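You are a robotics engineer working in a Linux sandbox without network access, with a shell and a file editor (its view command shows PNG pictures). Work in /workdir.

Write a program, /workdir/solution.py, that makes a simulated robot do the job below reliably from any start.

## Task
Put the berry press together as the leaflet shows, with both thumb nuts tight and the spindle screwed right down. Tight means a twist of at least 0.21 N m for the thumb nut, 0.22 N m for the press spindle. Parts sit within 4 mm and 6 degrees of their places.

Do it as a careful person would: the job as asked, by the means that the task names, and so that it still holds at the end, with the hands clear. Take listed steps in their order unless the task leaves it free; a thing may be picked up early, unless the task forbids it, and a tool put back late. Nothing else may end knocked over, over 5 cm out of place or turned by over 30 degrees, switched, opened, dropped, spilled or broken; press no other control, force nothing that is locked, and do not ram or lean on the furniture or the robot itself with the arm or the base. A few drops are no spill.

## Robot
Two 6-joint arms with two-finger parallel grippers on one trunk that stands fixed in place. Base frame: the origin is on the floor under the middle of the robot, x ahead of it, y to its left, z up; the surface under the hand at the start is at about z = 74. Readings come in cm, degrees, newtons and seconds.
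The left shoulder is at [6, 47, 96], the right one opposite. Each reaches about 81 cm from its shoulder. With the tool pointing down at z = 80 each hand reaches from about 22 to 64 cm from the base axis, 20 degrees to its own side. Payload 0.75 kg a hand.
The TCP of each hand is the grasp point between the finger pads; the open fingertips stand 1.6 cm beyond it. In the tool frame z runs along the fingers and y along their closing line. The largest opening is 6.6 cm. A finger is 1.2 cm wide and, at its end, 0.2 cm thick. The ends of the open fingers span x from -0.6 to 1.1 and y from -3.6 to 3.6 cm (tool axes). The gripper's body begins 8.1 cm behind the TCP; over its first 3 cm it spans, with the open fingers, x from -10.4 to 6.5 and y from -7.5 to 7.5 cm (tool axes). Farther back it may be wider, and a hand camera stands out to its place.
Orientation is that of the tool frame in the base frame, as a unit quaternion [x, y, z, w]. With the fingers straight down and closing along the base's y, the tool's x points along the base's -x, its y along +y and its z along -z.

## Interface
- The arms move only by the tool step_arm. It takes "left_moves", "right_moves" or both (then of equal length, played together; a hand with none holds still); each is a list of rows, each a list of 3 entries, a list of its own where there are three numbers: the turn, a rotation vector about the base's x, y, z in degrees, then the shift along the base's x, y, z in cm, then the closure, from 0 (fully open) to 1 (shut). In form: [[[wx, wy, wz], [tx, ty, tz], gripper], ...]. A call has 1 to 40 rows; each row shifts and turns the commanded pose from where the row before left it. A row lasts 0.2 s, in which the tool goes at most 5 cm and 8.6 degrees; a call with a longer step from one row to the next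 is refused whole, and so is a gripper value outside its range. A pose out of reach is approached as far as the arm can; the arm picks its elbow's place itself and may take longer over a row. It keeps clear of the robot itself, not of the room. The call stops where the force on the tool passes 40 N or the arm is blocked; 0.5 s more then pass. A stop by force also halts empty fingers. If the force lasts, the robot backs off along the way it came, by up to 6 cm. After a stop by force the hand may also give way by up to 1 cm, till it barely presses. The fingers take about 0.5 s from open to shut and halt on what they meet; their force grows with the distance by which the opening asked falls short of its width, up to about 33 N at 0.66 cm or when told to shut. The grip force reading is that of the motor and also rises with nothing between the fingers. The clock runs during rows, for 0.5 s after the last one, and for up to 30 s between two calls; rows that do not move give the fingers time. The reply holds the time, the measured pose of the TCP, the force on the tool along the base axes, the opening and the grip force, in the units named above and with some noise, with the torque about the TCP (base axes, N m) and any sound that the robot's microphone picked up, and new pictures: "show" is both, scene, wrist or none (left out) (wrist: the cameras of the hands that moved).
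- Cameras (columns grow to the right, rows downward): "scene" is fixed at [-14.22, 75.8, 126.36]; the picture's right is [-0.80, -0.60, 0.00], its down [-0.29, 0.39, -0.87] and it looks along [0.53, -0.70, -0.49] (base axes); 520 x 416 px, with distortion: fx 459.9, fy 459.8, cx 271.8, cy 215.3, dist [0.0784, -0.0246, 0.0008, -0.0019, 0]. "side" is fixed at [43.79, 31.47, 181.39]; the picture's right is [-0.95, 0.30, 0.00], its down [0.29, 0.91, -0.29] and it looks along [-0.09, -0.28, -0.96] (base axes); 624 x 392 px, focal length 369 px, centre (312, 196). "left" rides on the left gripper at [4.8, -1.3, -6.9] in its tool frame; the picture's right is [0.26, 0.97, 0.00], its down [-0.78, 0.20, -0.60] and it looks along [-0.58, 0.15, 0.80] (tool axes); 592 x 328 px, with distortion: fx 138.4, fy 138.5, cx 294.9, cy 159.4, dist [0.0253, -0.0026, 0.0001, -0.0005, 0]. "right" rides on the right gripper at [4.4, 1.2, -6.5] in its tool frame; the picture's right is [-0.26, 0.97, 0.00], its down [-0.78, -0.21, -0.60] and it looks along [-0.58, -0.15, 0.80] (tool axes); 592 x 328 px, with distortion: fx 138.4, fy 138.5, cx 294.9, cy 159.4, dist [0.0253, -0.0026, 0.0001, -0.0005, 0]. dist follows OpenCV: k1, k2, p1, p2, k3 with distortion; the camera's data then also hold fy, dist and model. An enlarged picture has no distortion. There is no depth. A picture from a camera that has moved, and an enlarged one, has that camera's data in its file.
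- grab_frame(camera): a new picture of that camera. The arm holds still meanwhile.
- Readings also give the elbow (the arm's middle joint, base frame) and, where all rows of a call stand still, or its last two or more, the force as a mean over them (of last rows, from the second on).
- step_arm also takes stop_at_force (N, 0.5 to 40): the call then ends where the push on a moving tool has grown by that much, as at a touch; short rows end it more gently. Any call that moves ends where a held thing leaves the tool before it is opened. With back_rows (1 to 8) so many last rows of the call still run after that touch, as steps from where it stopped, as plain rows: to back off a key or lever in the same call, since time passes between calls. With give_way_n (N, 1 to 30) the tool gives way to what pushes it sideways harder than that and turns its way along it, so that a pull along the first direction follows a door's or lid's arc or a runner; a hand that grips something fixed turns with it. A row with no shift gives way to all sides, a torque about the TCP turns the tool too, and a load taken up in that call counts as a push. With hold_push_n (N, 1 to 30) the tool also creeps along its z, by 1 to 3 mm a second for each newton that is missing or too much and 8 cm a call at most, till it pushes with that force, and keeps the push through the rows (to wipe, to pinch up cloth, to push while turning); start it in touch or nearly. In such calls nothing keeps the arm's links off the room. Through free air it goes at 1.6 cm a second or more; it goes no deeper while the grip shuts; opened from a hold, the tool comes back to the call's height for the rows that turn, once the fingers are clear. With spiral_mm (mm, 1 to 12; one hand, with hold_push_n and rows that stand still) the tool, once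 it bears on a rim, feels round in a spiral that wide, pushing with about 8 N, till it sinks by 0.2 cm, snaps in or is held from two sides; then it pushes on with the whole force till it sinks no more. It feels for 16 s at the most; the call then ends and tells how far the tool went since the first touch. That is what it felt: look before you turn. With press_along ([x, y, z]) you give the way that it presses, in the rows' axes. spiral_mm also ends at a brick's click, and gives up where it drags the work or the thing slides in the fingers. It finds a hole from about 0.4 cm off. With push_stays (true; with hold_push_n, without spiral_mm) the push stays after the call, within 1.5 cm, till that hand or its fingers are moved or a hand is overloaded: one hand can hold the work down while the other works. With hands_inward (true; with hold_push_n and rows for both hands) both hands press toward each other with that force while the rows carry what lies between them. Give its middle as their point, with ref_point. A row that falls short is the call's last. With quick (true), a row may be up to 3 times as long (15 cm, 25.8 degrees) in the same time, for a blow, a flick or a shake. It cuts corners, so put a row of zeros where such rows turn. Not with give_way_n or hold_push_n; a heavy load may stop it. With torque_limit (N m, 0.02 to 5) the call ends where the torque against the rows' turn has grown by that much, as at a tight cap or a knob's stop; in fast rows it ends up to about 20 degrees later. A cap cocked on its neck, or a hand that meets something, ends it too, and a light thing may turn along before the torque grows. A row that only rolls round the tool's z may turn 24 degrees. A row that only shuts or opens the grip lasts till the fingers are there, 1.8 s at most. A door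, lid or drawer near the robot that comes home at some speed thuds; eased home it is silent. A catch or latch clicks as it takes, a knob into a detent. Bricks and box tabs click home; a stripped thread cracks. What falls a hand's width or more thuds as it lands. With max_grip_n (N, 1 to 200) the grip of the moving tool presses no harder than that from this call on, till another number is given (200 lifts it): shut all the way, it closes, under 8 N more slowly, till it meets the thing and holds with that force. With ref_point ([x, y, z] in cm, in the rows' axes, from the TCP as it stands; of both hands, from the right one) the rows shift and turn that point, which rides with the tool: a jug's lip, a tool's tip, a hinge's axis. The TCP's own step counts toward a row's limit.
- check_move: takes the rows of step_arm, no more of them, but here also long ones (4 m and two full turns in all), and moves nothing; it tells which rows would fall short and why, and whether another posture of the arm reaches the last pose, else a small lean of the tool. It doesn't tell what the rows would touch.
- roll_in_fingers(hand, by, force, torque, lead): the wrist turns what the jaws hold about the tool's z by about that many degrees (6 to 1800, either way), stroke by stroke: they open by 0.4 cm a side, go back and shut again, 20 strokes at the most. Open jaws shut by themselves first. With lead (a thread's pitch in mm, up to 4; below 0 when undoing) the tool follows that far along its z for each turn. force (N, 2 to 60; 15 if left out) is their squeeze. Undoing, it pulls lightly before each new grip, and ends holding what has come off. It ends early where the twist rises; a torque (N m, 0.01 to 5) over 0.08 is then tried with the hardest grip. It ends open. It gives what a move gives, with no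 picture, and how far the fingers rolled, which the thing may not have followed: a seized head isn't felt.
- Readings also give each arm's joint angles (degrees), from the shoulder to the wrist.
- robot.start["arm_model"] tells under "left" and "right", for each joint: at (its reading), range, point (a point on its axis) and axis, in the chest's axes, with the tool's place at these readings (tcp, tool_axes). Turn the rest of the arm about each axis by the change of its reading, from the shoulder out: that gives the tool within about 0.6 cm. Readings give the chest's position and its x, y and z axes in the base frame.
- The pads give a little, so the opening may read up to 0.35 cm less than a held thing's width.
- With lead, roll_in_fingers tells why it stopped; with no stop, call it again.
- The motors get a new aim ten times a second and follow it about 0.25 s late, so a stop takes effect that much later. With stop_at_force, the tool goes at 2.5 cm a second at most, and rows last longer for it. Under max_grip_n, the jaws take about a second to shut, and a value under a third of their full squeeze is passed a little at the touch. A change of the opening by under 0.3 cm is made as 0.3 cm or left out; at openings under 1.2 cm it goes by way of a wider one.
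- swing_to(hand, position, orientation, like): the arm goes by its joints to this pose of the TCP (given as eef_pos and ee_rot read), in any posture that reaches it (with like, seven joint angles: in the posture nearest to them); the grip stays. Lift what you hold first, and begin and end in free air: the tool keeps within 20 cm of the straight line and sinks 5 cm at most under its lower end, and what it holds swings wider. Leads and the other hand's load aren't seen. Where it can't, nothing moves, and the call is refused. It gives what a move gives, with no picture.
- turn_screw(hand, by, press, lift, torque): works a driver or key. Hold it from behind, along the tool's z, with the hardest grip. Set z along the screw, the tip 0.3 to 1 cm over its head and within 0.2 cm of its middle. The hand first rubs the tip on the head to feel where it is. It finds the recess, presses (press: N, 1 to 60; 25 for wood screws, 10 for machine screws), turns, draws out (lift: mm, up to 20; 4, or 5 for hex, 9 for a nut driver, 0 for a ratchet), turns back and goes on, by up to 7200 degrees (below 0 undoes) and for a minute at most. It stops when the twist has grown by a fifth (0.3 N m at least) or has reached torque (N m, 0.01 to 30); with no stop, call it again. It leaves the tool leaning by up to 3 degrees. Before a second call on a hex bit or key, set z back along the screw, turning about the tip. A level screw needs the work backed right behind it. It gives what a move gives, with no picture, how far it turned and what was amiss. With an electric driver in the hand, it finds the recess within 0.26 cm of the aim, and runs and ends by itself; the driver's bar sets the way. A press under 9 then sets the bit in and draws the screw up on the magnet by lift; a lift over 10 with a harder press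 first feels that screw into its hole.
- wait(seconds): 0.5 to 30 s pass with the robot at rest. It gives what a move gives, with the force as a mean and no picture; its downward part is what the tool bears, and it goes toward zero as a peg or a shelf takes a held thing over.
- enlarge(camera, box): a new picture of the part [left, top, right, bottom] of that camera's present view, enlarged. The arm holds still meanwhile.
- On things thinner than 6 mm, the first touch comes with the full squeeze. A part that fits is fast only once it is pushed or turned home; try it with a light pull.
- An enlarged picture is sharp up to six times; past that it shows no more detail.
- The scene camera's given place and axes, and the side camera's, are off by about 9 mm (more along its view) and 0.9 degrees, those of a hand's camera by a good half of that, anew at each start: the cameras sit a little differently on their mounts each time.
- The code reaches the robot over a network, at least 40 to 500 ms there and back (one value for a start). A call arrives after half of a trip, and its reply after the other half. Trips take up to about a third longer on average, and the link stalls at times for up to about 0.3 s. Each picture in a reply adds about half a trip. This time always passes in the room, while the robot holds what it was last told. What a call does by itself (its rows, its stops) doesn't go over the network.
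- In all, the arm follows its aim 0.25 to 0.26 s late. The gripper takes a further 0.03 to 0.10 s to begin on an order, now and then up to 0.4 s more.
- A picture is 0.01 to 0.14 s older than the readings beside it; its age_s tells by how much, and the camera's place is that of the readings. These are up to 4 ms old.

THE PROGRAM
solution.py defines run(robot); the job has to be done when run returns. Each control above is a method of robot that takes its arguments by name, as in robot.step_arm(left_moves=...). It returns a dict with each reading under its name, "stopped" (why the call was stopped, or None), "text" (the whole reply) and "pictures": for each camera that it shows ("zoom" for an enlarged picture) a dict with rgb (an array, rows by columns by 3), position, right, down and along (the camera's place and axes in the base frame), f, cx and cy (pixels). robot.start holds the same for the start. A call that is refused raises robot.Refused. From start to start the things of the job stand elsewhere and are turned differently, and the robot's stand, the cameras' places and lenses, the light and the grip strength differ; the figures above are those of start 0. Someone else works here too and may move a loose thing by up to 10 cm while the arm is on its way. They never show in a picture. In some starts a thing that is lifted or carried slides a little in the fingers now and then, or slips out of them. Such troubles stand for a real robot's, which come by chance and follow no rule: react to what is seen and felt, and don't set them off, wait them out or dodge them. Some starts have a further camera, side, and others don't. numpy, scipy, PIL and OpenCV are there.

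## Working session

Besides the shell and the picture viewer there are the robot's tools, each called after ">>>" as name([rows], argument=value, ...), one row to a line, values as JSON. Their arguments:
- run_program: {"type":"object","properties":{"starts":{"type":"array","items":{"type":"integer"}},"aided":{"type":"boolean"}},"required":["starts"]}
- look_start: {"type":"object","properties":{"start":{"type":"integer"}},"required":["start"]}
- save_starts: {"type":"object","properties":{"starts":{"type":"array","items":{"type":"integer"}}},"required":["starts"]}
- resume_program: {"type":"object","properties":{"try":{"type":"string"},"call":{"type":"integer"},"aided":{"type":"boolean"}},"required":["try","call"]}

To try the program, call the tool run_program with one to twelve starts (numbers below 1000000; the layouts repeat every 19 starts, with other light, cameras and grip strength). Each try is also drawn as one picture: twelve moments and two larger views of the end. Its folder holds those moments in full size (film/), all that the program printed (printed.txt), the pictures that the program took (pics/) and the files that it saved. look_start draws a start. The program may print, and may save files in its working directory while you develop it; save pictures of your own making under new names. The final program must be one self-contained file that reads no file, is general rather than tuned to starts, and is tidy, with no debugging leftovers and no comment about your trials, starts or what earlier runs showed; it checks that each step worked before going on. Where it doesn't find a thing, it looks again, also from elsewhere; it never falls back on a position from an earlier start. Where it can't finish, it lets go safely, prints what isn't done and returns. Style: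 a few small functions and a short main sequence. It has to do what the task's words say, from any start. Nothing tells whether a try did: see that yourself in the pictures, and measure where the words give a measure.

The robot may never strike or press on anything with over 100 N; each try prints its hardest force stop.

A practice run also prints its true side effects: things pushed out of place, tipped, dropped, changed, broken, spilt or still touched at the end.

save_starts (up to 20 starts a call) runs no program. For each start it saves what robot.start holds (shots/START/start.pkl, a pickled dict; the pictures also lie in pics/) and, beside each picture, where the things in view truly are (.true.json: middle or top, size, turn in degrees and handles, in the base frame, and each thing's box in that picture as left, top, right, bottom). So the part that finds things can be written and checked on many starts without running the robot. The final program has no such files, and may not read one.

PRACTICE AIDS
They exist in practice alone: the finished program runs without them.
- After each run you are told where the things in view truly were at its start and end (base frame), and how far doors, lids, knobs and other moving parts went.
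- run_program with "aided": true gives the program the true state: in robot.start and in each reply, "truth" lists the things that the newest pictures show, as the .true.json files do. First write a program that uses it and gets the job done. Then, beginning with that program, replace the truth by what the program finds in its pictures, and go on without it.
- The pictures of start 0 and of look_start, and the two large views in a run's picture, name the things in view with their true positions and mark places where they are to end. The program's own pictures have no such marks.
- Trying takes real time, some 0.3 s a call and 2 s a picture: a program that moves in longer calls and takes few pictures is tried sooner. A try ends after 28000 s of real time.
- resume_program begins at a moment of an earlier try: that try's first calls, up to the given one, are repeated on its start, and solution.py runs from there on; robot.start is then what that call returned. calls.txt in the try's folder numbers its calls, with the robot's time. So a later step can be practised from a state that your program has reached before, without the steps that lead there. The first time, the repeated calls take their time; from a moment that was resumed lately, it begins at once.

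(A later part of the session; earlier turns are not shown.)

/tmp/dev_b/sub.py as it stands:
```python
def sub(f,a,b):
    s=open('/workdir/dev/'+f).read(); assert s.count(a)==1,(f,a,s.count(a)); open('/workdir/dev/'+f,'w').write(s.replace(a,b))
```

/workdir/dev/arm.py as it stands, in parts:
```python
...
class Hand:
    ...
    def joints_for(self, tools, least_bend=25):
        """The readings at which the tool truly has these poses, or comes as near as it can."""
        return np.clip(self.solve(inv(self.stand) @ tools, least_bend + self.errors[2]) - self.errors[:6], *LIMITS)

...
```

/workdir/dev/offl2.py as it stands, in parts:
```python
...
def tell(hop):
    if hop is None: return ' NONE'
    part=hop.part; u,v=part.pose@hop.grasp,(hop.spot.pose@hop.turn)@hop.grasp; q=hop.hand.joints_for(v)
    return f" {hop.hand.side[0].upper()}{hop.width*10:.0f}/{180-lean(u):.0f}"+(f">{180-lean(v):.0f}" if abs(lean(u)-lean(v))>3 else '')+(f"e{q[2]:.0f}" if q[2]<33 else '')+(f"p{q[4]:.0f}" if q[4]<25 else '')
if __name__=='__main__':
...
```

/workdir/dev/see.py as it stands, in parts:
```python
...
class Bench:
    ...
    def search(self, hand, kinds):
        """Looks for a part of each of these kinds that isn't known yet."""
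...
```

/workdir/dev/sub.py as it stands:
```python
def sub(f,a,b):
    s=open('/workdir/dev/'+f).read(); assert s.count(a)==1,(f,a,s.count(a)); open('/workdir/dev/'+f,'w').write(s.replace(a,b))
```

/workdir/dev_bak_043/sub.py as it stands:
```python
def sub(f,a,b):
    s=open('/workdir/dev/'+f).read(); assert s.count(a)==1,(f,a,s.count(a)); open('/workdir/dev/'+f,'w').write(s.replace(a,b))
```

```bash
cd /workdir; cat pm.py idx.py; sed -n 1318,1345p runs/044_start1006/calls.txt | cut -c1-220; python idx.py 044_start1006 1315 1340
```

```text
# pm.py run first last [cols] [height] : montage of a final-file run's pictures
import sys,glob,cv2,numpy as np
run,a,b=sys.argv[1],int(sys.argv[2]),int(sys.argv[3]); cols=int(sys.argv[4]) if len(sys.argv)>4 else 3; H=int(sys.argv[5]) if len(sys.argv)>5 else 260
fs=sorted((int(f.split('/')[-1].split('_')[0]),f) for f in glob.glob(f'/workdir/runs/{run}/pics/*.png'))
ims=[]
for n,f in fs:
    if a<=n<=b:
        im=cv2.imread(f); im=cv2.resize(im,(im.shape[1]*H//im.shape[0],H),interpolation=cv2.INTER_AREA); W=592*H//328
        c=np.zeros((H,W,3),np.uint8); c[:,:im.shape[1]]=im[:,:W]; cv2.putText(c,f.split('/')[-1][:-4],(4,16),0,.55,(0,255,255),2); ims.append(c)
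while len(ims)%cols: ims.append(0*ims[0])
cv2.imwrite('/tmp/m.png',np.vstack([np.hstack(ims[i:i+cols]) for i in range(0,len(ims),cols)])); print(len(ims))
# picture numbers for call numbers
import sys,glob
run=sys.argv[1]; calls=[l.split() for l in open(f'/workdir/runs/{run}/calls.txt')]
pics=sorted(int(f.split('/')[-1].split('_')[0]) for f in glob.glob(f'/workdir/runs/{run}/pics/*.png'))
pc=[c for c in calls if c[3] in('enlarge','grab_frame')]; pics=pics[len(pics)-len(pc):]
a,b=int(sys.argv[2]),int(sys.argv[3]); m={c[0]:p for c,p in zip(pc,pics)}
print(' '.join(f"{c[0]}:{c[1]}:{c[3][:4]}"+(f'={m[c[0]]}' if c[0] in m else '') for c in calls if a<=int(c[0])<=b))
1318 2056.0 s grab_frame
1319 2056.5 s enlarge
1320 2056.7 s enlarge
1321 2058.8 s step_arm
1322 2060.0 s step_arm
1323 2061.3 s step_arm
1324 2062.5 s step_arm
1325 2064.2 s step_arm
1326 2065.6 s step_arm
1327 2067.0 s step_arm
1328 2067.2 s grab_frame
1329 2067.7 s enlarge
1330 2067.9 s enlarge
1331 2069.9 s step_arm
1332 2071.9 s step_arm
1333 2072.0 s grab_frame
1334 2074.4 s enlarge
1335 2074.7 s enlarge
1336 2078.8 s step_arm
1337 2084.7 s step_arm
1338 2084.8 s grab_frame
1339 2087.2 s enlarge
1340 2087.4 s enlarge
1341 2090.7 s step_arm
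1342 2091.1 s grab_frame
1343 2091.6 s enlarge
1344 2091.8 s enlarge
1345 2094.1 s step_arm
1315:2053.3:enla=1384 1316:2053.5:enla=1385 1317:2055.9:step 1318:2056.0:grab=1387 1319:2056.5:enla=1388 1320:2056.7:enla=1389 1321:2058.8:step 1322:2060.0:step 1323:2061.3:step 1324:2062.5:step 1325:2064.2:step 1326:2065.6:step 1327:2067.0:step 1328:2067.2:grab=1397 1329:2067.7:enla=1398 1330:2067.9:enla=1399 1331:2069.9:step 1332:2071.9:step 1333:2072.0:grab=1402 1334:2074.4:enla=1403 1335:2074.7:enla=1404 1336:2078.8:step 1337:2084.7:step 1338:2084.8:grab=1407 1339:2087.2:enla=1408 1340:2087.4:enla=1409
```

```bash
cd /workdir; python pm.py 044_start1006 1387 1404 3 330
```

```text
9
```

View /tmp/m.png

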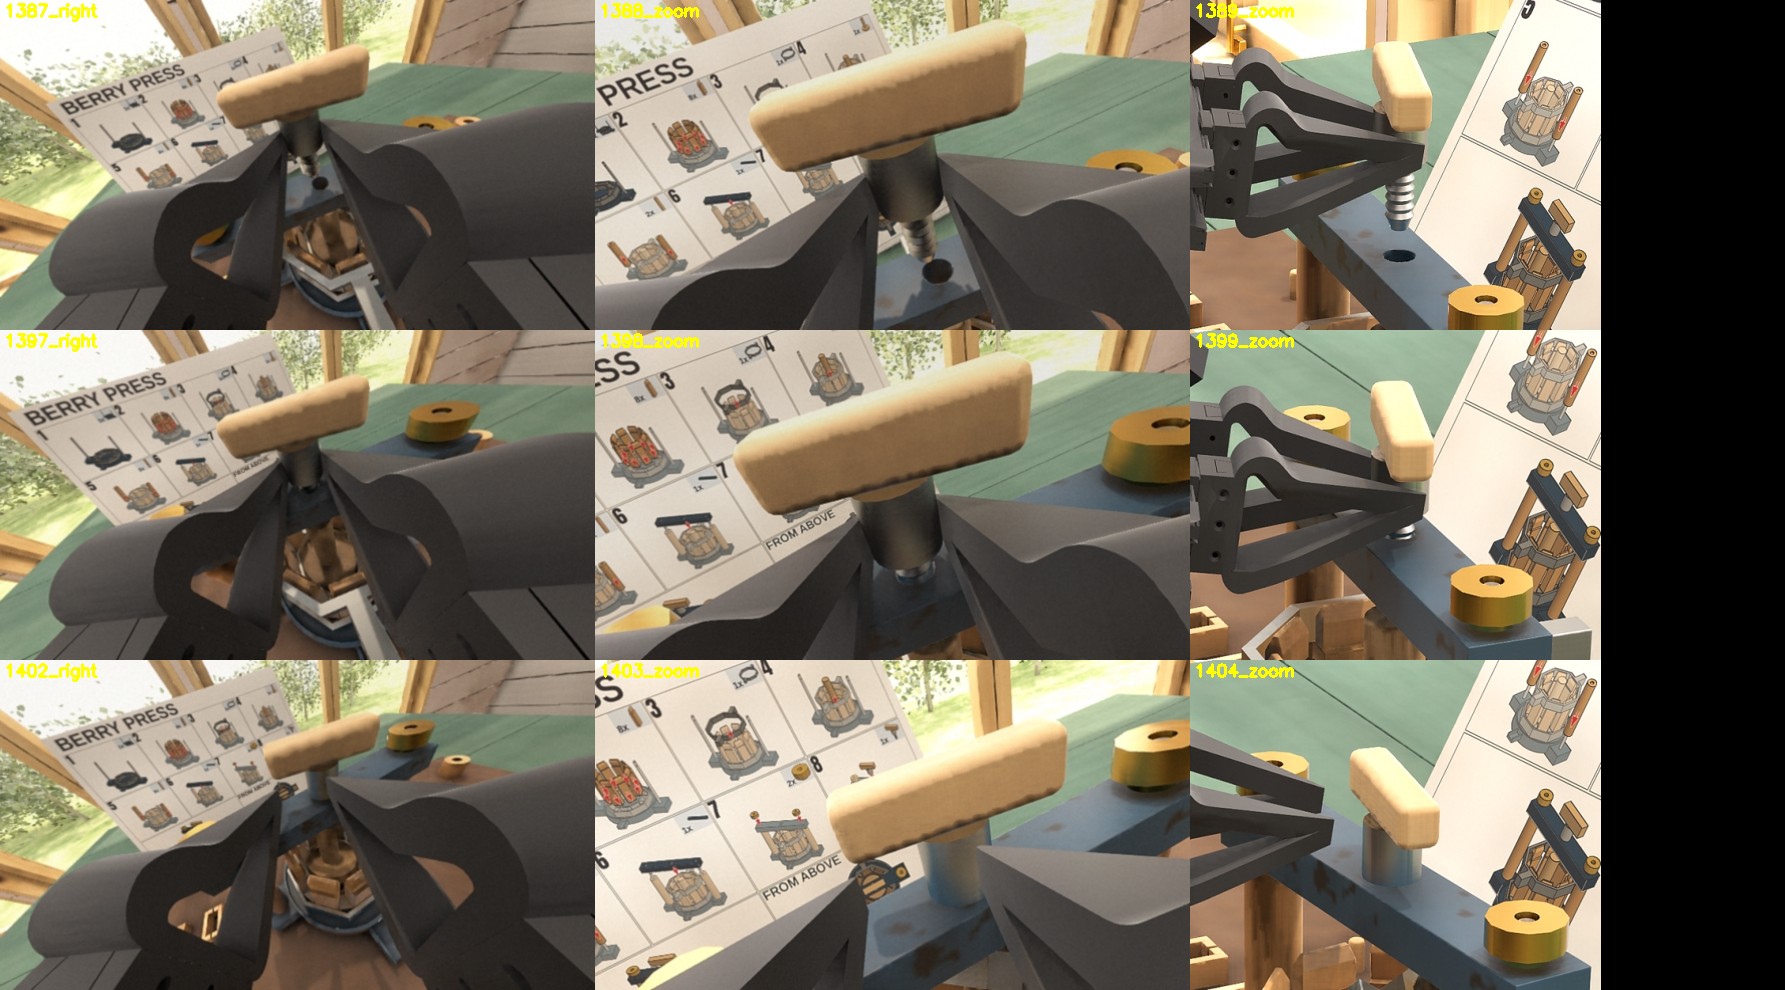

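```bash
cd /workdir; cat dev/e50.py; for r in 045 046 047; do echo == $r; cut -c1-260 runs/${r}_start1006/printed.txt | head -50; done
```

```text
def tell(tag,r):
    T=r.get('truth') or []; T=T['things'] if isinstance(T,dict) else T
    print(tag,r['right_eef_pos'],r['right_contact_force'],[(t['name'][-5:],t['centre'],t.get('tilt')) for t in T if t['name'] in('basket hoop','press spindle','press beam')])
def run(robot):
    s=robot.start; z=Rotation.from_quat(s['right_ee_rot']).as_matrix()[:,2]; c=1-3.0/6.6
    goal=np.array([39.52,-6.84,91.87])-s['right_eef_pos']
    pos=ease(np.arange(6)/5)[:,None]*goal; pos[1:]+=[0,0,0.9]
    for k,d in enumerate(np.diff(pos,axis=0)):
        tell(k,robot.step_arm(right_moves=[[[0,0,0],list(d),c]],show='scene'))
    tell('end',robot.step_arm(right_moves=[[[0,0,0],[0,0,0],c]]*2,show='scene'))
== 045
start {'right_eef_pos': [42.66, -7.88, 91.34], 'right_contact_force': [1.7, 4.3, -3.1], 'right_ft_torque': [-0.12, -0.22, -0.14], 'right_finger_gap': 3.0, 'right_joint angles': [68.4, 45.1, 0.0, 83.7, -85.5, 82.6, -55.0]} None []
    [(' hoop', [43.8, -8.5, 84.4], 0), ('s ram', [43.8, -8.4, 81.9], 0), (' beam', [43.8, -8.5, 89.2], 180), ('indle', [43.9, -8.6, 90.8], 5)]
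still {'right_eef_pos': [42.66, -7.89, 91.34], 'right_contact_force': [2.1, 4.1, -4.1], 'right_ft_torque': [-0.07, -0.24, -0.07], 'right_finger_gap': 3.0, 'right_joint angles': [68.4, 45.1, 0.0, 83.7, -85.4, 82.6, -55.0]} None []
    [(' hoop', [43.8, -8.5, 84.4], 0), ('s ram', [43.8, -8.4, 81.9], 0), (' beam', [43.8, -8.5, 89.2], 180), ('indle', [43.9, -8.6, 90.8], 5)]
0 {'right_eef_pos': [42.48, -7.83, 91.28], 'right_contact_force': [3.2, 4.2, -4.5], 'right_ft_torque': [0.07, 0.01, 0.23], 'right_finger_gap': 3.0, 'right_joint angles': [68.7, 45.1, 0.0, 83.7, -85.1, 82.7, -55.0]} None []
    [(' hoop', [43.8, -8.5, 84.4], 0), ('s ram', [43.8, -8.4, 81.9], 0), (' beam', [43.8, -8.5, 89.2], 180), ('indle', [43.8, -8.6, 90.8], 3)]
1 {'right_eef_pos': [41.99, -7.64, 91.29], 'right_contact_force': [3.5, 7.7, -5.5], 'right_ft_torque': [0.08, 0.06, 0.23], 'right_finger_gap': 3.0, 'right_joint angles': [69.3, 45.1, 0.0, 83.7, -84.8, 83.2, -55.1]} None []
    [(' hoop', [43.8, -8.5, 84.4], 0), ('s ram', [43.8, -8.4, 81.9], 0), (' beam', [43.8, -8.5, 89.2], 180), ('indle', [43.6, -8.5, 90.8], 3)]
2 {'right_eef_pos': [41.37, -7.39, 91.37], 'right_contact_force': [4.7, 7.2, -4.9], 'right_ft_torque': [0.02, 0.09, 0.22], 'right_finger_gap': 3.0, 'right_joint angles': [70.1, 45.1, 0.0, 83.7, -84.5, 83.9, -55.1]} None []
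    [(' hoop', [43.8, -8.5, 84.4], 0), ('s ram', [43.8, -8.4, 81.9], 0), (' beam', [43.8, -8.5, 89.2], 180), ('indle', [43.7, -8.6, 90.7], 0)]
3 {'right_eef_pos': [40.8, -7.14, 91.5], 'right_contact_force': [2.3, 6.3, -4.1], 'right_ft_torque': [0.01, 0.03, 0.28], 'right_finger_gap': 3.0, 'right_joint angles': [70.8, 45.0, 0.0, 83.7, -84.3, 84.6, -54.9]} None []
    [(' hoop', [43.8, -8.5, 84.4], 0), ('s ram', [43.8, -8.4, 81.9], 0), (' beam', [43.8, -8.5, 89.2], 180), ('indle', [43.7, -8.6, 90.7], 0)]
4 {'right_eef_pos': [40.34, -6.99, 91.51], 'right_contact_force': [3.9, 7.3, -5.7], 'right_ft_torque': [0.03, 0.02, 0.23], 'right_finger_gap': 3.0, 'right_joint angles': [71.4, 45.0, 0.0, 83.7, -84.0, 85.0, -55.0]} None []
    [(' hoop', [43.8, -8.5, 84.4], 0), ('s ram', [43.8, -8.4, 81.9], 0), (' beam', [43.8, -8.5, 89.2], 180), ('indle', [43.7, -8.6, 90.7], 0)]
5 {'right_eef_pos': [39.86, -6.84, 91.54], 'right_contact_force': [3.8, 8.7, -5.9], 'right_ft_torque': [0.05, -0.02, 0.26], 'right_finger_gap': 3.0, 'right_joint angles': [72.0, 45.0, 0.0, 83.7, -83.5, 85.6, -55.0]} None []
    [(' hoop', [43.8, -8.5, 84.4], 0), ('s ram', [43.8, -8.4, 81.9], 0), (' beam', [43.8, -8.5, 89.2], 180), ('indle', [43.7, -8.6, 90.7], 0)]
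6 {'right_eef_pos': [39.25, -6.63, 91.67], 'right_contact_force': [4.3, 10.2, -5.9], 'right_ft_torque': [0.05, 0.02, 0.23], 'right_finger_gap': 3.0, 'right_joint angles': [72.7, 44.9, 0.0, 83.7, -83.2, 86.2, -55.0]} None []
    [(' hoop', [43.8, -8.5, 84.4], 0), ('s ram', [43.8, -8.4, 81.9], 0), (' beam', [43.8, -8.5, 89.2], 180), ('indle', [43.7, -8.6, 90.7], 0)]
== 046
t: 2071.9
left_eef_pos: [37.92, 47.03, 110.27]
left_ee_rot: [0.0, 0.991, -0.003, 0.132]
left_contact_force: [0.5, 0.2, 0.4]
left_mean force: [-0.45, 0.03, -0.14]
left_ft_torque: [0.0, -0.02, -0.01]
left_finger_gap: 3.6
left_grasp_force: 0.0
left_joint angles: [-0.3, -17.2, 0.0, 101.2, 0.4, 80.8, -0.4]
left_elbow: [2.78, 47.0, 126.42]
right_eef_pos: [39.52, -6.84, 91.87]
right_ee_rot: [0.749, -0.103, 0.643, 0.122]
right_contact_force: [2.9, 9.0, -7.7]
right_mean force: [3.79, 9.85, -6.09]
right_ft_torque: [0.05, 0.05, 0.2]
right_finger_gap: 3.0
right_grasp_force: 0.1
right_joint angles: [72.4, 44.3, 0.0, 84.0, -82.9, 85.7, -54.9]
right_elbow: [13.61, -23.0, 113.28]
right joints allow a turn about the tool's z of: [230.0, -120.0]
chest position: [0.0, -0.01, 96.0]
chest axes: [[1.0, 0.0, 0.0], [0.0, 1.0, 0.0], [0.0, 0.0, 1.0]]
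stops so far: 4, the hardest at 40 N
[(' hoop', [46.5, -11.7, 81.7], 47), ('s ram', [43.9, -10.3, 82.6], 18), (' beam', [43.0, -9.5, 89.2], 180), ('indle', [43.0, -9.5, 90.7], 0)]
== 047
0 [42.64, -7.92, 91.6] [5.2, 8.7, -7.8] [(' hoop', [43.8, -8.5, 84.4], 0), (' beam', [43.8, -8.5, 89.2], 180), ('indle', [43.9, -8.6, 91.1], 4)]
1 [41.91, -7.6, 91.75] [4.0, 9.6, -7.4] [(' hoop', [43.8, -8.5, 84.4], 0), (' beam', [43.8, -8.5, 89.2], 180), ('indle', [43.6, -8.5, 91.3], 6)]
2 [41.04, -7.3, 91.98] [4.3, 9.7, -7.7] [(' hoop', [43.8, -8.5, 84.4], 0), (' beam', [43.8, -8.5, 89.2], 180), ('indle', [43.6, -8.4, 91.2], 6)]
3 [40.15, -6.89, 92.32] [3.6, 9.9, -6.3] [(' hoop', [43.8, -8.5, 84.4], 0), (' beam', [43.8, -8.5, 89.2], 180), ('indle', [43.8, -8.5, 90.7], 0)]
4 [39.82, -6.85, 92.38] [2.4, 8.2, -5.9] [(' hoop', [43.8, -8.5, 84.4], 0), (' beam', [43.8, -8.5, 89.2], 180), ('indle', [43.8, -8.5, 90.7], 0)]
end [39.8, -6.85, 92.4] [3.2, 8.0, -5.4] [(' hoop', [43.8, -8.5, 84.4], 0), (' beam', [43.8, -8.5, 89.2], 180), ('indle', [43.8, -8.5, 90.7], 0)]
```

```bash
cd /workdir; grep -h -B6 STOPPED runs/03[79]_start*/log.txt | grep -E "PLAN|STOPPED" | cut -c1-150 | head -30; for f in runs/03[479]_start*/log.txt; do n=$(grep -c "STOPPED.*force" $f); echo -n "$(basename $(dirname $f)):$n "; done; echo; grep -h "stopped" runs/044_start100[169]/printed.txt runs/043*/printed.txt | cut -c1-420 | head -3; cd dev; python - <<'E'
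from sub import sub
sub('offl2.py',"""(f"e{q[2]:.0f}" if q[2]<33 else '')""","""(f"s{hop.hand.joints_for(u)[2]:.0f}" if hop.hand.joints_for(u)[2]<48 else '')+(f"e{q[2]:.0f}" if q[2]<48 else '')""")
E
(timeout 500 python offl2.py 0 1 2 3 4 5 6 7 8 9 beam hoop ram > /tmp/a0.txt 2>&1 &) ; timeout 500 python offl2.py 10 11 12 13 14 15 16 17 18 beam hoop ram > /tmp/a1.txt 2>&1; sleep 8; cat /tmp/a0.txt /tmp/a1.txt | sed -E 's/BASE.* HOOP:/HOOP:/; s/BACK.*//'
```

```text
[958 1418s] STOPPED stopped in row 5 (left hand): the torque grew by the amount asked; the commanded pose is now the measured one
[969 1433s] STOPPED stopped in row 7 (left hand): the torque grew by the amount asked; the commanded pose is now the measured one
[1102 1716s] STOPPED stopped in row 17 (right hand): the torque grew by the amount asked; the commanded pose is now the measured one
[1113 1731s] STOPPED stopped in row 4 (right hand): the torque grew by the amount asked; the commanded pose is now the measured one
[1286 2084s] STOPPED stopped in row 4 (right hand): the torque grew by the amount asked; the commanded pose is now the measured one
[1297 2097s] STOPPED stopped in row 4 (right hand): the torque grew by the amount asked; the commanded pose is now the measured one
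[690 1161s] STOPPED stopped in row 8 (right hand): the torque grew by the amount asked; the commanded pose is now the measured one
[701 1179s] STOPPED stopped in row 10 (right hand): the torque grew by the amount asked; the commanded pose is now the measured one
[835 1489s] STOPPED stopped in row 10 (left hand): the torque grew by the amount asked; the commanded pose is now the measured one
[846 1506s] STOPPED stopped in row 10 (left hand): the torque grew by the amount asked; the commanded pose is now the measured one
[1000 1841s] STOPPED stopped in row 23 (left hand): the torque grew by the amount asked; the commanded pose is now the measured one
[1011 1861s] STOPPED stopped in row 4 (left hand): the torque grew by the amount asked; the commanded pose is now the measured one
[1014 1550s] STOPPED stopped in row 9 (right hand): the torque grew by the amount asked; the commanded pose is now the measured one
[1025 1569s] STOPPED stopped in row 10 (right hand): the torque grew by the amount asked; the commanded pose is now the measured one
[1155 1849s] STOPPED stopped in row 5 (right hand): the torque grew by the amount asked; the commanded pose is now the measured one
[1166 1865s] STOPPED stopped in row 10 (right hand): the held thing left the tool; the commanded pose is now the measured one
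[1185 1889s] STOPPED stopped in row 5 (right hand): the torque grew by the amount asked; the commanded pose is now the measured one
[1409 2312s] STOPPED stopped in row 4 (right hand): the torque grew by the amount asked; the commanded pose is now the measured one
[1420 2326s] STOPPED stopped in row 4 (right hand): the torque grew by the amount asked; the commanded pose is now the measured one
[54 96s] STOPPED stopped in row 3 (right hand): the arm was blocked; the commanded pose is now the measured one
[74 128s] STOPPED stopped in row 3 (right hand): the arm was blocked; the commanded pose is now the measured one
[883 1645s] STOPPED stopped in row 22 (left hand): the torque grew by the amount asked; the commanded pose is now the measured one
[896 1669s] STOPPED stopped in row 10 (left hand): the torque grew by the amount asked; the commanded pose is now the measured one
[1031 2000s] STOPPED stopped in row 11 (right hand): the torque grew by the amount asked; the commanded pose is now the measured one
[1042 2018s] STOPPED stopped in row 4 (right hand): the torque grew by the amount asked; the commanded pose is now the measured one
[1196 2379s] STOPPED stopped in row 11 (right hand): the torque grew by the amount asked; the commanded pose is now the measured one
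[1207 2401s] STOPPED stopped in row 4 (right hand): the torque grew by the amount asked; the commanded pose is now the measured one
[1226 2433s] STOPPED stopped in row 2 (right hand): the force on the tool passed its limit at 54 N (the readings are from after the stop); the command
[1246 2466s] STOPPED stopped in row 3 (right hand): the force on the tool passed its limit at 56 N (the readings are from after the stop); the command
[86 120s] STOPPED stopped in row 3 (left hand): the arm was blocked; the commanded pose is now the measured one
034_start19:0 034_start21:5 034_start23:0 034_start24:0 034_start25:0 034_start26:0 034_start28:0 034_start30:0 034_start31:0 034_start35:0 034_start36:0 034_start37:0 037_start41:0 037_start46:0 037_start47:0 037_start50:2 037_start52:34 037_start54:0 037_start55:0 037_start56:0 039_start76:0 039_start77:5 039_start78:2 039_start80:0 039_start82:5 039_start86:0 039_start87:2 039_start89:2 039_start91:0 039_start93:20 
Trying again: stopped in row 4 (right hand): the force on the tool passed its limit at 40 N (the readings are from after the stop); the commanded pose is now the measured one
Trying again: stopped in row 5 (right hand): the force on the tool passed its limit at 40 N (the readings are from after the stop); the commanded pose is now the measured one
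Trying again: stopped in row 5 (right hand): the force on the tool passed its limit at 40 N (the readings are from after the stop); the commanded pose is now the measured one
0 (45, 7) [-0.  0.] [-2.  2.] HOOP: R14/0 L14/0#0 RAM: R24/38e44#0 BEAM: L32/8#0 
1 (45, 2) [-2.  0.] [-5.5  3.5] beam L32/0 HOOP: R14/15e38#0 RAM: R24/22#0 BEAM: L32/0e48#0 
2 (50, -8) [-2. -0.] [-5. -3.] HOOP: R14/0#0 RAM: R24/16>8#0 BEAM: R32/30s43#0 
3 (40, -8) [-0.  0.] [-0.  0.] HOOP: R14/0#0 RAM: R24/0#0 BEAM: L32/15 R32/0#0 
4 (40, 2) [-0.  0.] [-2.5  2.5] HOOP: R14/7e41#0 RAM: R24/22#0 BEAM: L32/15#0 
5 (40, 2) [-0.  0.] [-2.5  2.5] HOOP: R14/7e41#0 RAM: R24/22#0 BEAM: L32/0#0 
6 (55, -3) [-0. -0.] [-9. -9.] ram R24/0 HOOP: R14/9>0#0 RAM: R24/8#0 BEAM: L32/0 R32/0s39#0 
7 (45, 7) [-0.  0.] [-2.  2.] HOOP: R14/0 L14/8s36#0 RAM: R24/21>45#0 BEAM: L32/18>0#0 
8 (40, 2) [-0.  0.] [-2.5  2.5] HOOP: R14/8e40#0 RAM: R24/11>22#0 BEAM: L32/0#0 
9 (45, -13) [-0.  0.] [-0.  0.] HOOP: R14/0#0 RAM: R24/0#0 BEAM: L32/0 R32/0#0 
10 (45, 7) [-0.  0.] [-2.  2.] HOOP: R14/0s47 L14/8#0 RAM: R24/31>45#0 BEAM: L32/0#0 
11 (45, 2) [-2.5  0. ] [-6.   3.5] HOOP: R14/15e39#0 RAM: R24/9>22#0 BEAM: L32/32>0#0 
12 (45, -3) [-2. -0.] [-5. -3.] HOOP: R14/0#0 RAM: R24/8#0 BEAM: L32/30e47#0 
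13 (45, -3) [-2. -0.] [-5. -3.] HOOP: R14/0#0 RAM: R24/8#0 BEAM: R32/30s41#0 
14 (55, 2) [-9.  0.] [-14.   5.] beam L32/0 HOOP: R14/22e33#0 RAM: R24/30e47#0 BEAM: L32/0#0 
15 (40, -8) [-0.  0.] [-0.  0.] HOOP: R14/0#0 RAM: R24/0#0 BEAM: L32/38#0 
16 (45, -13) [-0.  0.] [-0.  0.] HOOP: R14/0#0 RAM: R24/0#0 BEAM: R32/22s46#0 
17 (55, 2) [-9.  0.] [-14.   5.] beam L20/2>45 HOOP: R14/22e33#0 RAM: R24/9>30#0 BEAM: L32/45>0e48#0 
18 (45, -8) [-0. -0.] [-1.5 -1.5] HOOP: R14/0#0 RAM: R24/7#0 BEAM: L20/3>45 R32/22s41#0 
```

```bash
cd /workdir; for r in 034_start21 037_start50 039_start77 039_start78 039_start82 039_start87 039_start89; do echo == $r; grep -E "PLAN|STOPPED.*force|MISHAP|HAUL|STROKE" runs/$r/log.txt | grep -B1 -A1 "STOPPED" | cut -c1-170 | head -9; done
```

```text
== 034_start21
[711 1222s] PLAN beam [-16.9   19.68   1.04] right 3.2 tilt 30>30 to [-5.35 -3.04 13.07] [ 33.  38.  76.  34.  52. -70.]
[724 1246s] STOPPED stopped in row 6 (right hand): the force on the tool passed its limit at 40 N (the readings are from after the stop); the commanded pose is now the me
[725 1248s] MISHAP stopped in row 6 (right hand): the force on the tool passed its limit at 40 N (the readings are from after the stop); the commanded pose is now the mea
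[726 1250s] STOPPED stopped in row 7 (right hand): the force on the tool passed its limit at 40 N (the readings are from after the stop); the commanded pose is now the me
[727 1251s] MISHAP stopped in row 7 (right hand): the force on the tool passed its limit at 40 N (the readings are from after the stop); the commanded pose is now the mea
[728 1253s] STOPPED stopped in row 5 (right hand): the force on the tool passed its limit at 40 N (the readings are from after the stop); the commanded pose is now the me
[729 1254s] MISHAP stopped in row 5 (right hand): the force on the tool passed its limit at 40 N (the readings are from after the stop); the commanded pose is now the mea
[730 1256s] STOPPED stopped in row 3 (right hand): the force on the tool passed its limit at 40 N (the readings are from after the stop); the commanded pose is now the me
[731 1258s] MISHAP stopped in row 3 (right hand): the force on the tool passed its limit at 40 N (the readings are from after the stop); the commanded pose is now the mea
== 037_start50
[1210 2406s] PLAN base [-7.13 -3.38  8.21] right 0.0 tilt 38>38 to [-1.45 -0.87  0.01] [  59.   45.   99.  -72.   32. -107.]
[1226 2433s] STOPPED stopped in row 2 (right hand): the force on the tool passed its limit at 54 N (the readings are from after the stop); the commanded pose is now the m
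[1226 2433s] HAUL [ 3.48  3.59 -0.  ] [ 2.28  2.88  1.06  2.44 -0.03 -2.36] F [-2.2 -0.8  2.2] 0.0
[1231 2438s] PLAN base [-5.75 -2.3   8.19] right 0.0 tilt 38>38 to [-0.   -0.   -0.01] [  57.   46.   97.  -72.   29. -111.]
[1246 2466s] STOPPED stopped in row 3 (right hand): the force on the tool passed its limit at 56 N (the readings are from after the stop); the commanded pose is now the m
[1246 2466s] HAUL [ 3.33  3.73 -0.  ] [ 3.1   3.34  1.38  2.83 -0.11 -3.73] F [-3.9 -2.5  3.4] 0.0
== 039_start77
[1204 2037s] PLAN base [-8.32  3.07  8.21] left 0.0 tilt 37>37 to [-2.37  1.07  0.01] [ -64.   47.   94.   64.   38. -106.]
[1216 2058s] STOPPED stopped in row 3 (left hand): the force on the tool passed its limit at 40 N (the readings are from after the stop); the commanded pose is now the me
[1216 2058s] HAUL [ 3.47 -3.6  -0.  ] [ 0.19 -0.43 -0.33  0.17  0.98  1.26] F [-1.   1.9  1.9] 0.0
--
[1221 2062s] PLAN base [-8.29  3.06  8.2 ] left 0.0 tilt 37>37 to [-2.35  1.06  0.  ] [ -64.   47.   93.   65.   38. -107.]
[1236 2088s] STOPPED stopped in row 3 (left hand): the force on the tool passed its limit at 40 N (the readings are from after the stop); the commanded pose is now the me
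[1236 2088s] HAUL [ 3.47 -3.6  -0.  ] [ 3.07 -2.45  0.97 -0.81  0.31  3.47] F [-2.8  2.2  3.3] 0.0
[1241 2092s] PLAN base [-6.67  1.99  8.2 ] left 0.0 tilt 26>26 to [-0.61  0.22 -0.  ] [ -52.   45.   93.   25.   20. -107.]
[1253 2115s] STOPPED stopped in row 3 (left hand): the force on the tool passed its limit at 40 N (the readings are from after the stop); the commanded pose is now the me
== 039_start78
[1375 2815s] PLAN base [-6.96 -2.91  8.23] right 0.0 tilt 30>30 to [-1.14 -0.59  0.02] [ 54.  47.  89. -43.  38. -79.]
[1390 2843s] STOPPED stopped in row 3 (right hand): the force on the tool passed its limit at 40 N (the readings are from after the stop); the commanded pose is now the m
[1390 2843s] HAUL [ 4.12  2.83 -0.  ] [ 3.24  0.27  0.62 -0.15  0.21 -4.32] F [0.8 3.2 3.1] 0.0
[1395 2848s] PLAN base [-5.41 -2.47  8.21] right 0.0 tilt 37>37 to [-0. -0.  0.] [ 54.  48.  92. -61.  35. -67.]
[1410 2878s] STOPPED stopped in row 3 (right hand): the force on the tool passed its limit at 40 N (the readings are from after the stop); the commanded pose is now the m
[1410 2878s] HAUL [ 3.88  3.15 -0.  ] [ 2.43  2.    0.74  0.59 -0.23 -2.2 ] F [0.2 3.3 2.3] 0.0
== 039_start82
[1515 2944s] PLAN base [-10.88  -8.74   8.2 ] right 0.0 tilt 37>37 to [-5.79 -5.25 -0.  ] [ 57.  48.  93. -63.  35. -70.]
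[1527 2968s] STOPPED stopped in row 3 (right hand): the force on the tool passed its limit at 40 N (the readings are from after the stop); the commanded pose is now the m
[1527 2968s] HAUL [ 3.92  3.1  -0.  ] [ 0.65  0.24  0.11  0.13  0.57 -2.62] F [ 0.1  0.6 -1. ] 0.0
--
[1532 2973s] PLAN base [-10.86  -8.77   8.17] right 0.0 tilt 37>37 to [-5.78 -5.27 -0.03] [ 57.  48.  93. -64.  35. -70.]
[1547 3001s] STOPPED stopped in row 2 (right hand): the force on the tool passed its limit at 40 N (the readings are from after the stop); the commanded pose is now the m
[1547 3001s] HAUL [ 3.92  3.11 -0.  ] [ 1.74  1.34  0.05  0.85 -0.15 -1.17] F [2.6 2.3 1. ] 0.0
[1552 3006s] PLAN base [-9.79 -7.71  8.17] right 0.0 tilt 29>29 to [-4.69 -4.26 -0.03] [ 52.  47.  90. -45.  28. -40.]
[1566 3035s] STOPPED stopped in row 3 (right hand): the force on the tool passed its limit at 40 N (the readings are from after the stop); the commanded pose is now the m
== 039_start87
[1053 1950s] PLAN base [-6.91  3.15  8.21] left 0.0 tilt 38>38 to [-1.19  0.68  0.01] [ -61.   48.   91.   62.   39. -111.]
[1067 1972s] STOPPED stopped in row 3 (left hand): the force on the tool passed its limit at 40 N (the readings are from after the stop); the commanded pose is now the me
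[1067 1972s] HAUL [ 3.42 -3.65 -0.  ] [ 0.58 -0.72 -0.37  0.78  0.46  0.61] F [ 0.4 -0.4  0.3] 0.0
--
[1072 1977s] PLAN base [-6.77  2.99  8.2 ] left 0.0 tilt 45>45 to [-1.01  0.57 -0.  ] [ -64.   50.   93.   77.   42. -126.]
[1086 2002s] STOPPED stopped in row 3 (left hand): the force on the tool passed its limit at 40 N (the readings are from after the stop); the commanded pose is now the me
[1086 2002s] HAUL [ 3.44 -3.63 -0.  ] [ 2.25 -1.78 -0.06 -0.81  0.19  2.58] F [ 0.4 -2.  -0.5] 0.0
== 039_start89
[1107 2029s] PLAN base [-7.85 -2.25  8.23] right 0.0 tilt 37>37 to [-1.76 -0.62  0.02] [ 61.  47.  94. -62.  37. 112.]
[1125 2056s] STOPPED stopped in row 3 (right hand): the force on the tool passed its limit at 40 N (the readings are from after the stop); the commanded pose is now the m
[1125 2056s] HAUL [ 3.43  3.63 -0.  ] [ 3.    3.06  1.04  0.87  0.5  -2.84] F [-3.2 -2.5  5. ] 0.0
[1130 2061s] PLAN base [-6.14 -0.81  8.2 ] right 0.0 tilt 37>37 to [-0.   -0.   -0.01] [ 58.  47.  92. -63.  34. 107.]
[1143 2083s] STOPPED stopped in row 3 (right hand): the force on the tool passed its limit at 40 N (the readings are from after the stop); the commanded pose is now the m
[1143 2083s] HAUL [ 2.98  3.58 -0.  ] [ 0.84  1.01 -0.42 -0.63  0.42 -0.21] F [ 2.4  4.  -2.6] 0.0
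```

```bash
cd /workdir; for r in 037_start56 039_start78 039_start89 034_start21; do echo == $r; grep -A22 "PLAN beam" runs/$r/log.txt | grep -E "PLAN|follow|open|STOP" | cut -c1-210 | tail -14; done
```

```text
== 037_start56
[760 1028s]   follow 14 miss [-0.16 -0.11  0.3  -0.33 -0.64 -0.05] F [ 7.5 -0.3  3.9] M [-0.09 -0.12 -0.01] lead [-0.63  0.41]
[761 1034s]   follow 25 miss [-0.26 -0.41 -0.63 -0.53  0.52 -0.22] F [-1.  -1.2  3. ] M [0.03 0.13 0.01] lead [0.77 0.32]
[762 1035s]   open 4.00 -> 4.06 F0.1 [ 0.02  0.05  0.03  0.18 -0.04  0.24]
[766 1038s]   follow 1 miss [ 0.1   0.17  0.16  0.3  -0.16 -0.15] F [-5.5 -9.6  2.1] M [-0.06 -0.08  0.01] lead [ 0.69 -0.14]
[767 1039s]   follow 4 miss [ 0.12 -0.03  0.07  0.16 -0.15 -0.14] F [-1.2 -2.   3.2] M [-0.17  0.12  0.03] lead [0.8  0.29]
[768 1040s]   open 0.00 -> 3.2 F27.0 [-0.09 -0.    0.   -0.1   0.06  0.09]
[769 1042s]   follow 3 miss [ 0.04 -0.09 -0.42 -0.51  0.31 -0.03] F [  4.9   9.  -10.2] M [-0.09  0.16  0.02] lead [-1.48 -0.29] foot [-12.58  18.95   1.81]
[770 1046s]   follow 15 miss [0.32 0.17 0.07 0.04 0.35 0.07] F [14.5 11.8 -2.2] M [-0.2   0.07  0.06] lead [-1.19  0.58] foot [-0.83 -0.93 20.5 ]
[774 1049s]   follow 2 miss [ 0.02 -0.07  0.12  0.34 -0.28  0.11] F [1.7 1.4 0.9] M [-0.23  0.13  0.06] lead [0.98 0.76] foot [-1.1  -1.19 17.64]
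[778 1052s]   follow 2 miss [ 0.14 -0.    0.44  0.46 -0.65 -0.25] F [-8.5 -7.  -4.2] M [ 0.15 -0.12 -0.04] lead [ 0.93 -0.25] foot [-0.97 -1.12 17.31]
[779 1053s]   follow 1 miss [ 0.14  0.02  0.45  0.46 -0.68 -0.09] F [-10.4  -8.2  -5.3] M [ 0.14 -0.06 -0.04] lead [ 0.88 -0.45] foot [-0.96 -1.1  17.32]
[780 1054s]   follow 1 miss [ 0.07  0.07  0.44  0.61 -0.48 -0.21] F [-4.9 -3.5 -3.5] M [-0.01 -0.25 -0.06] lead [ 0.69 -0.03] foot [-1.04 -1.04 17.31]
[781 1056s]   follow 1 miss [ 0.03  0.04  0.36  0.45 -0.33 -0.18] F [-9.6 -7.6 -4.7] M [ 0.06 -0.03 -0.03] lead [ 0.92 -0.35] foot [-1.09 -1.08 17.23]
[782 1057s]   follow 4 miss [ 0.06 -0.    0.53  0.54 -0.4  -0.2 ] F [-2.2 -1.9  1.7] M [-0.08 -0.23 -0.14] lead [1.55 0.72] foot [-1.05 -1.12 16.55]
== 039_start78
[681 1278s]   follow 19 miss [-0.25 -0.11 -0.79 -0.8   0.29  0.74] F [1.5 1.8 3.2] M [-0.23  0.08  0.11] lead [0.78 0.5 ]
[682 1279s]   open 4.00 -> 3.94 F0.0 [ 0.09 -0.01 -0.05  0.09 -0.11 -0.52]
[686 1283s]   follow 1 miss [ 0.05  0.31  0.41  0.77 -0.61 -0.08] F [1.7 2.9 2.2] M [-0.17  0.02  0.14] lead [0.5  0.41]
[687 1285s]   follow 1 miss [ 0.09  0.24  0.34  0.5  -0.49 -0.3 ] F [1.4 1.9 2.1] M [ 0.04 -0.02 -0.02] lead [0.49 0.36]
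[688 1286s]   follow 1 miss [ 0.1   0.03  0.1   0.53  0.12 -0.29] F [0.6 1.6 2.5] M [ 0.06 -0.19 -0.09] lead [0.61 0.38]
[689 1288s]   follow 4 miss [ 0.11 -0.01  0.08  0.06  0.21  0.08] F [ -7.8 -12.5   3.7] M [-0.2   0.09  0.18] lead [ 0.85 -0.29]
[690 1290s]   open 0.00 -> 3.19 F19.9 [ 0.03  0.05  0.01 -0.15 -0.31 -0.17]
[691 1292s]   follow 3 miss [-0.08 -0.36 -0.83 -1.11  0.11  0.08] F [  1.3   2.8 -10.4] M [ 0.22 -0.06 -0.11] lead [-1.43 -0.57] foot [-16.86  19.3    1.17]
[692 1296s]   follow 16 miss [ 0.3  -0.06 -0.14 -0.1   0.37 -0.1 ] F [12.9  8.7 -3.3] M [-0.08 -0.05  0.01] lead [-1.05  0.57] foot [-4.81 -2.97 20.28]
[696 1301s]   follow 2 miss [-0.05 -0.12  0.38  0.21 -0.18 -0.16] F [0.9 0.5 0.7] M [-0.18  0.16  0.16] lead [0.98 0.7 ] foot [-5.13 -3.01 17.9 ]
[700 1306s]   follow 3 miss [ 0.1   0.09  0.54  0.64 -0.8   0.03] F [-2.  -1.4 -0.8] M [-0.01  0.   -0.02] lead [0.95 0.39] foot [-4.94 -2.75 17.41]
[701 1308s]   follow 2 miss [ 0.01  0.12  0.42  0.31 -0.47  0.03] F [-9.3 -5.9 -3.9] M [ 0.01 -0.27 -0.12] lead [ 0.94 -0.31] foot [-5.05 -2.74 17.29]
[702 1309s]   follow 1 miss [-0.    0.09  0.4   0.21 -0.37 -0.03] F [-1.2 -0.1 -1.6] M [ 0.08 -0.16 -0.15] lead [0.67 0.33] foot [-5.06 -2.78 17.27]
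[703 1311s]   follow 1 miss [-0.01  0.08  0.37  0.16 -0.31  0.06] F [-2.6 -1.5 -1.9] M [ 0.1  -0.13 -0.09] lead [0.76 0.23] foot [-5.08 -2.79 17.24]
== 039_start89
[612 983s]   follow 1 miss [ 0.08  0.11  0.25  0.24 -0.31 -0.21] F [ -5.9 -11.3   2.4] M [-0.12  0.13  0.1 ] lead [ 0.71 -0.21]
[613 985s]   follow 4 miss [ 0.01 -0.    0.24  0.4  -0.08 -0.13] F [0.7 1.1 3.2] M [-0.2   0.03  0.09] lead [0.79 0.45]
[614 986s]   open 0.00 -> 3.18 F31.3 [ 0.1  -0.05 -0.04 -0.24  0.05  0.03]
[615 988s]   follow 3 miss [ 0.04 -0.15 -0.57 -0.4   0.2   0.06] F [  4.7   9.7 -10.5] M [ 0.07 -0.16 -0.03] lead [-1.49 -0.26] foot [-16.55  16.3    1.51]
[616 992s]   follow 14 miss [ 0.35  0.04  0.06 -0.19  0.32 -0.14] F [11.3 10.3 -3.6] M [-0.2   0.09  0.09] lead [-1.1   0.53] foot [-6.09 -2.26 20.49]
[620 996s]   follow 2 miss [ 0.03  0.02  0.29  0.34 -0.61 -0.24] F [ 1.  -0.   0.3] M [-0.2   0.11  0.12] lead [0.91 0.63] foot [-6.36 -2.25 17.82]
[624 999s]   follow 2 miss [ 0.05  0.21  0.49  0.54 -0.59 -0.1 ] F [-4.3 -3.4 -1.9] M [-0.22  0.09  0.14] lead [0.93 0.13] foot [-6.34 -2.04 17.36]
[625 1001s]   follow 2 miss [ 0.04  0.11  0.37  0.53 -0.52  0.25] F [0.2 0.5 0. ] M [ 0.   -0.01 -0.04] lead [0.87 0.59] foot [-6.35 -2.14 17.25]
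[626 1002s]   follow 1 miss [-0.03  0.02  0.32  0.29 -0.21  0.08] F [-4.6 -4.1 -2.9] M [ 0.17 -0.08 -0.13] lead [ 0.77 -0.03] foot [-6.44 -2.24 17.19]
[627 1003s]   follow 1 miss [-0.06 -0.03  0.18  0.06  0.07 -0.01] F [-8.  -7.2 -4.6] M [ 0.17 -0.05 -0.12] lead [ 0.76 -0.43] foot [-6.48 -2.3  17.06]
[628 1005s]   follow 3 miss [-0.01 -0.06  0.36  0.26 -0.38  0.06] F [0.6 0.5 0.7] M [-0.2   0.12  0.12] lead [0.99 0.68] foot [-6.41 -2.32 16.38]
[629 1006s]   follow 2 miss [ 0.04 -0.04  0.41  0.25 -0.38  0.06] F [0.6 0.5 0.7] M [-0.19  0.1   0.12] lead [1.   0.69] foot [-6.36 -2.3  15.99]
[630 1008s]   follow 2 miss [ 0.05 -0.01  0.25  0.24 -0.34 -0.08] F [0.8 0.7 0.4] M [-0.19  0.11  0.13] lead [0.91 0.66] foot [-6.35 -2.28 15.44]
[631 1009s]   follow 2 miss [ 0.01 -0.03  0.32  0.31 -0.43 -0.09] F [0.8 0.4 0.9] M [-0.14  0.09  0.13] lead [1.02 0.7 ] foot [-6.38 -2.3  14.95]
== 034_start21
[759 1293s]   follow 2 miss [-0.14 -0.09 -0.09 -0.26  0.07  0.1 ] F [ 0.5 -0.2  3.1] M [0.04 0.   0.01] lead [0.72 0.38]
[760 1295s]   follow 4 miss [-0.11 -0.2  -0.08 -0.79  0.23  0.07] F [-3.1 -5.6  3.3] M [-0.25  0.15  0.06] lead [0.8  0.02]
[761 1296s]   follow 1 miss [-0.   -0.08  0.04 -0.06 -0.33  0.01] F [ 8.6 13.2 -5.4] M [-0.21  0.08  0.07] lead [-1.32  0.28]
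[762 1298s]   open 0.00 -> 3.17 F33.3 [-0.07  0.06  0.01  0.16  0.16  0.02]
[763 1300s]   follow 3 miss [ 0.02 -0.04 -0.56 -0.66  0.28 -0.05] F [  1.3   1.6 -10.6] M [ 0.26 -0.08 -0.07] lead [-1.44 -0.6 ] foot [-15.9   12.4    1.57]
[764 1304s]   follow 14 miss [ 0.06  0.11 -0.36 -0.34  0.58 -0.21] F [14.8 11.5 -2.6] M [-0.1   0.25  0.06] lead [-1.25  0.5 ] foot [-5.28 -2.92 20.12]
[768 1308s]   follow 2 miss [ 0.05  0.19  0.3   0.26 -0.08  0.41] F [0.8 1.1 0.7] M [-0.16  0.17  0.04] lead [1.03 0.71] foot [-5.3  -2.84 17.87]
[772 1312s]   follow 2 miss [ 0.09 -0.01  0.29  0.2  -0.49 -0.04] F [14.5 11.  -3.1] M [-0.05  0.26  0.12] lead [-1.08  0.64] foot [-5.25 -3.04 17.21]
[773 1313s]   follow 1 miss [-0.04 -0.01  0.31  0.29 -0.09  0.01] F [-6.8 -4.5 -5. ] M [ 0.17 -0.23 -0.02] lead [ 0.55 -0.24] foot [-5.39 -3.04 17.23]
[774 1314s]   follow 1 miss [ 0.02  0.04  0.36  0.37 -0.18 -0.  ] F [-6.9 -5.2 -3.5] M [-0.17  0.18  0.11] lead [ 0.91 -0.06] foot [-5.33 -2.99 17.28]
[775 1316s]   follow 1 miss [ 0.13  0.02  0.32  0.2  -0.49 -0.04] F [ 1.7  1.1 -0.3] M [0.05 0.08 0.01] lead [0.76 0.59] foot [-5.21 -3.01 17.24]
[776 1318s]   follow 3 miss [ 0.07 -0.06  0.43  0.21 -0.48  0.01] F [1.4 0.8 1. ] M [-0.16  0.2   0.06] lead [1.08 0.76] foot [-5.27 -3.09 16.5 ]
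[777 1319s]   follow 2 miss [-0.03 -0.03  0.34  0.46 -0.56  0.04] F [0.8 0.9 0.7] M [-0.21  0.17  0.08] lead [1.04 0.71] foot [-5.36 -3.05 15.99]
[778 1321s]   follow 2 miss [-0.02 -0.03  0.4   0.15 -0.23  0.09] F [-8.  -6.6 -3.1] M [-0.08  0.25  0.05] lead [ 1.06 -0.12] foot [-5.36 -3.06 15.54]
```

```bash
cd /workdir; python - <<'E'
import glob,re,collections,numpy as np
Q=collections.defaultdict(list)
for f in sorted(glob.glob('runs/03[79]*/log.txt')):
    held=False
    for l in open(f):
        if '  follow' in l: held='foot' in l
        if '  open' in l: held=False
        m=re.search(r' look \w b\S+ q(\S+) hand \[.*?\] (\w+)',l)
        if m and held and m.group(2)!='base':
            Q[m.group(2)].append(float(m.group(1)))
            if float(m.group(1))<0.4: print(f.split('/')[1],l[:14],m.group(2),m.group(1),l[l.find(' at '):].strip()[:110])
for k,v in Q.items(): print(k,len(v),np.percentile(v,[0,1,5,50]).round(2))
E
grep -h "MISHAP.*slid" runs/03[4-9]*/log.txt | sed -E 's/.*MISHAP//' | sort | uniq -c; grep -h "MISHAP.*slipped" runs/03[479]*/log.txt | sed -E 's/.*MISHAP//' | sort | uniq -c;  python pm.py 044_start1004 520 548 4 240
```

```text
037_start47 [1257 1994s] l spindle 0.38 at [-0.36 -0.15 22.23] lean 1.2 true-est [ 0.06 -0.05 -0.03] tilt 1 yaw 60.0 base [-0.11  0.11  1.98]
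stave 633 [0.44 0.5  0.56 0.68]
hoop 60 [0.67 0.68 0.7  0.8 ]
ram 57 [0.55 0.59 0.62 0.73]
post 153 [0.54 0.6  0.63 0.8 ]
beam 142 [0.44 0.55 0.67 0.88]
nut 142 [0.62 0.68 0.73 0.86]
spindle 98 [0.38 0.44 0.49 0.68]
      2  the beam has slid in the fingers
      2  the nut has slid in the fingers
      2  the post has slid in the fingers
      6  the ram has slid in the fingers
      5  the stave has slid in the fingers
      1  the beam slipped out of the fingers
      2  the hoop slipped out of the fingers
      5  the nut slipped out of the fingers
      1  the spindle slipped out of the fingers
12
```

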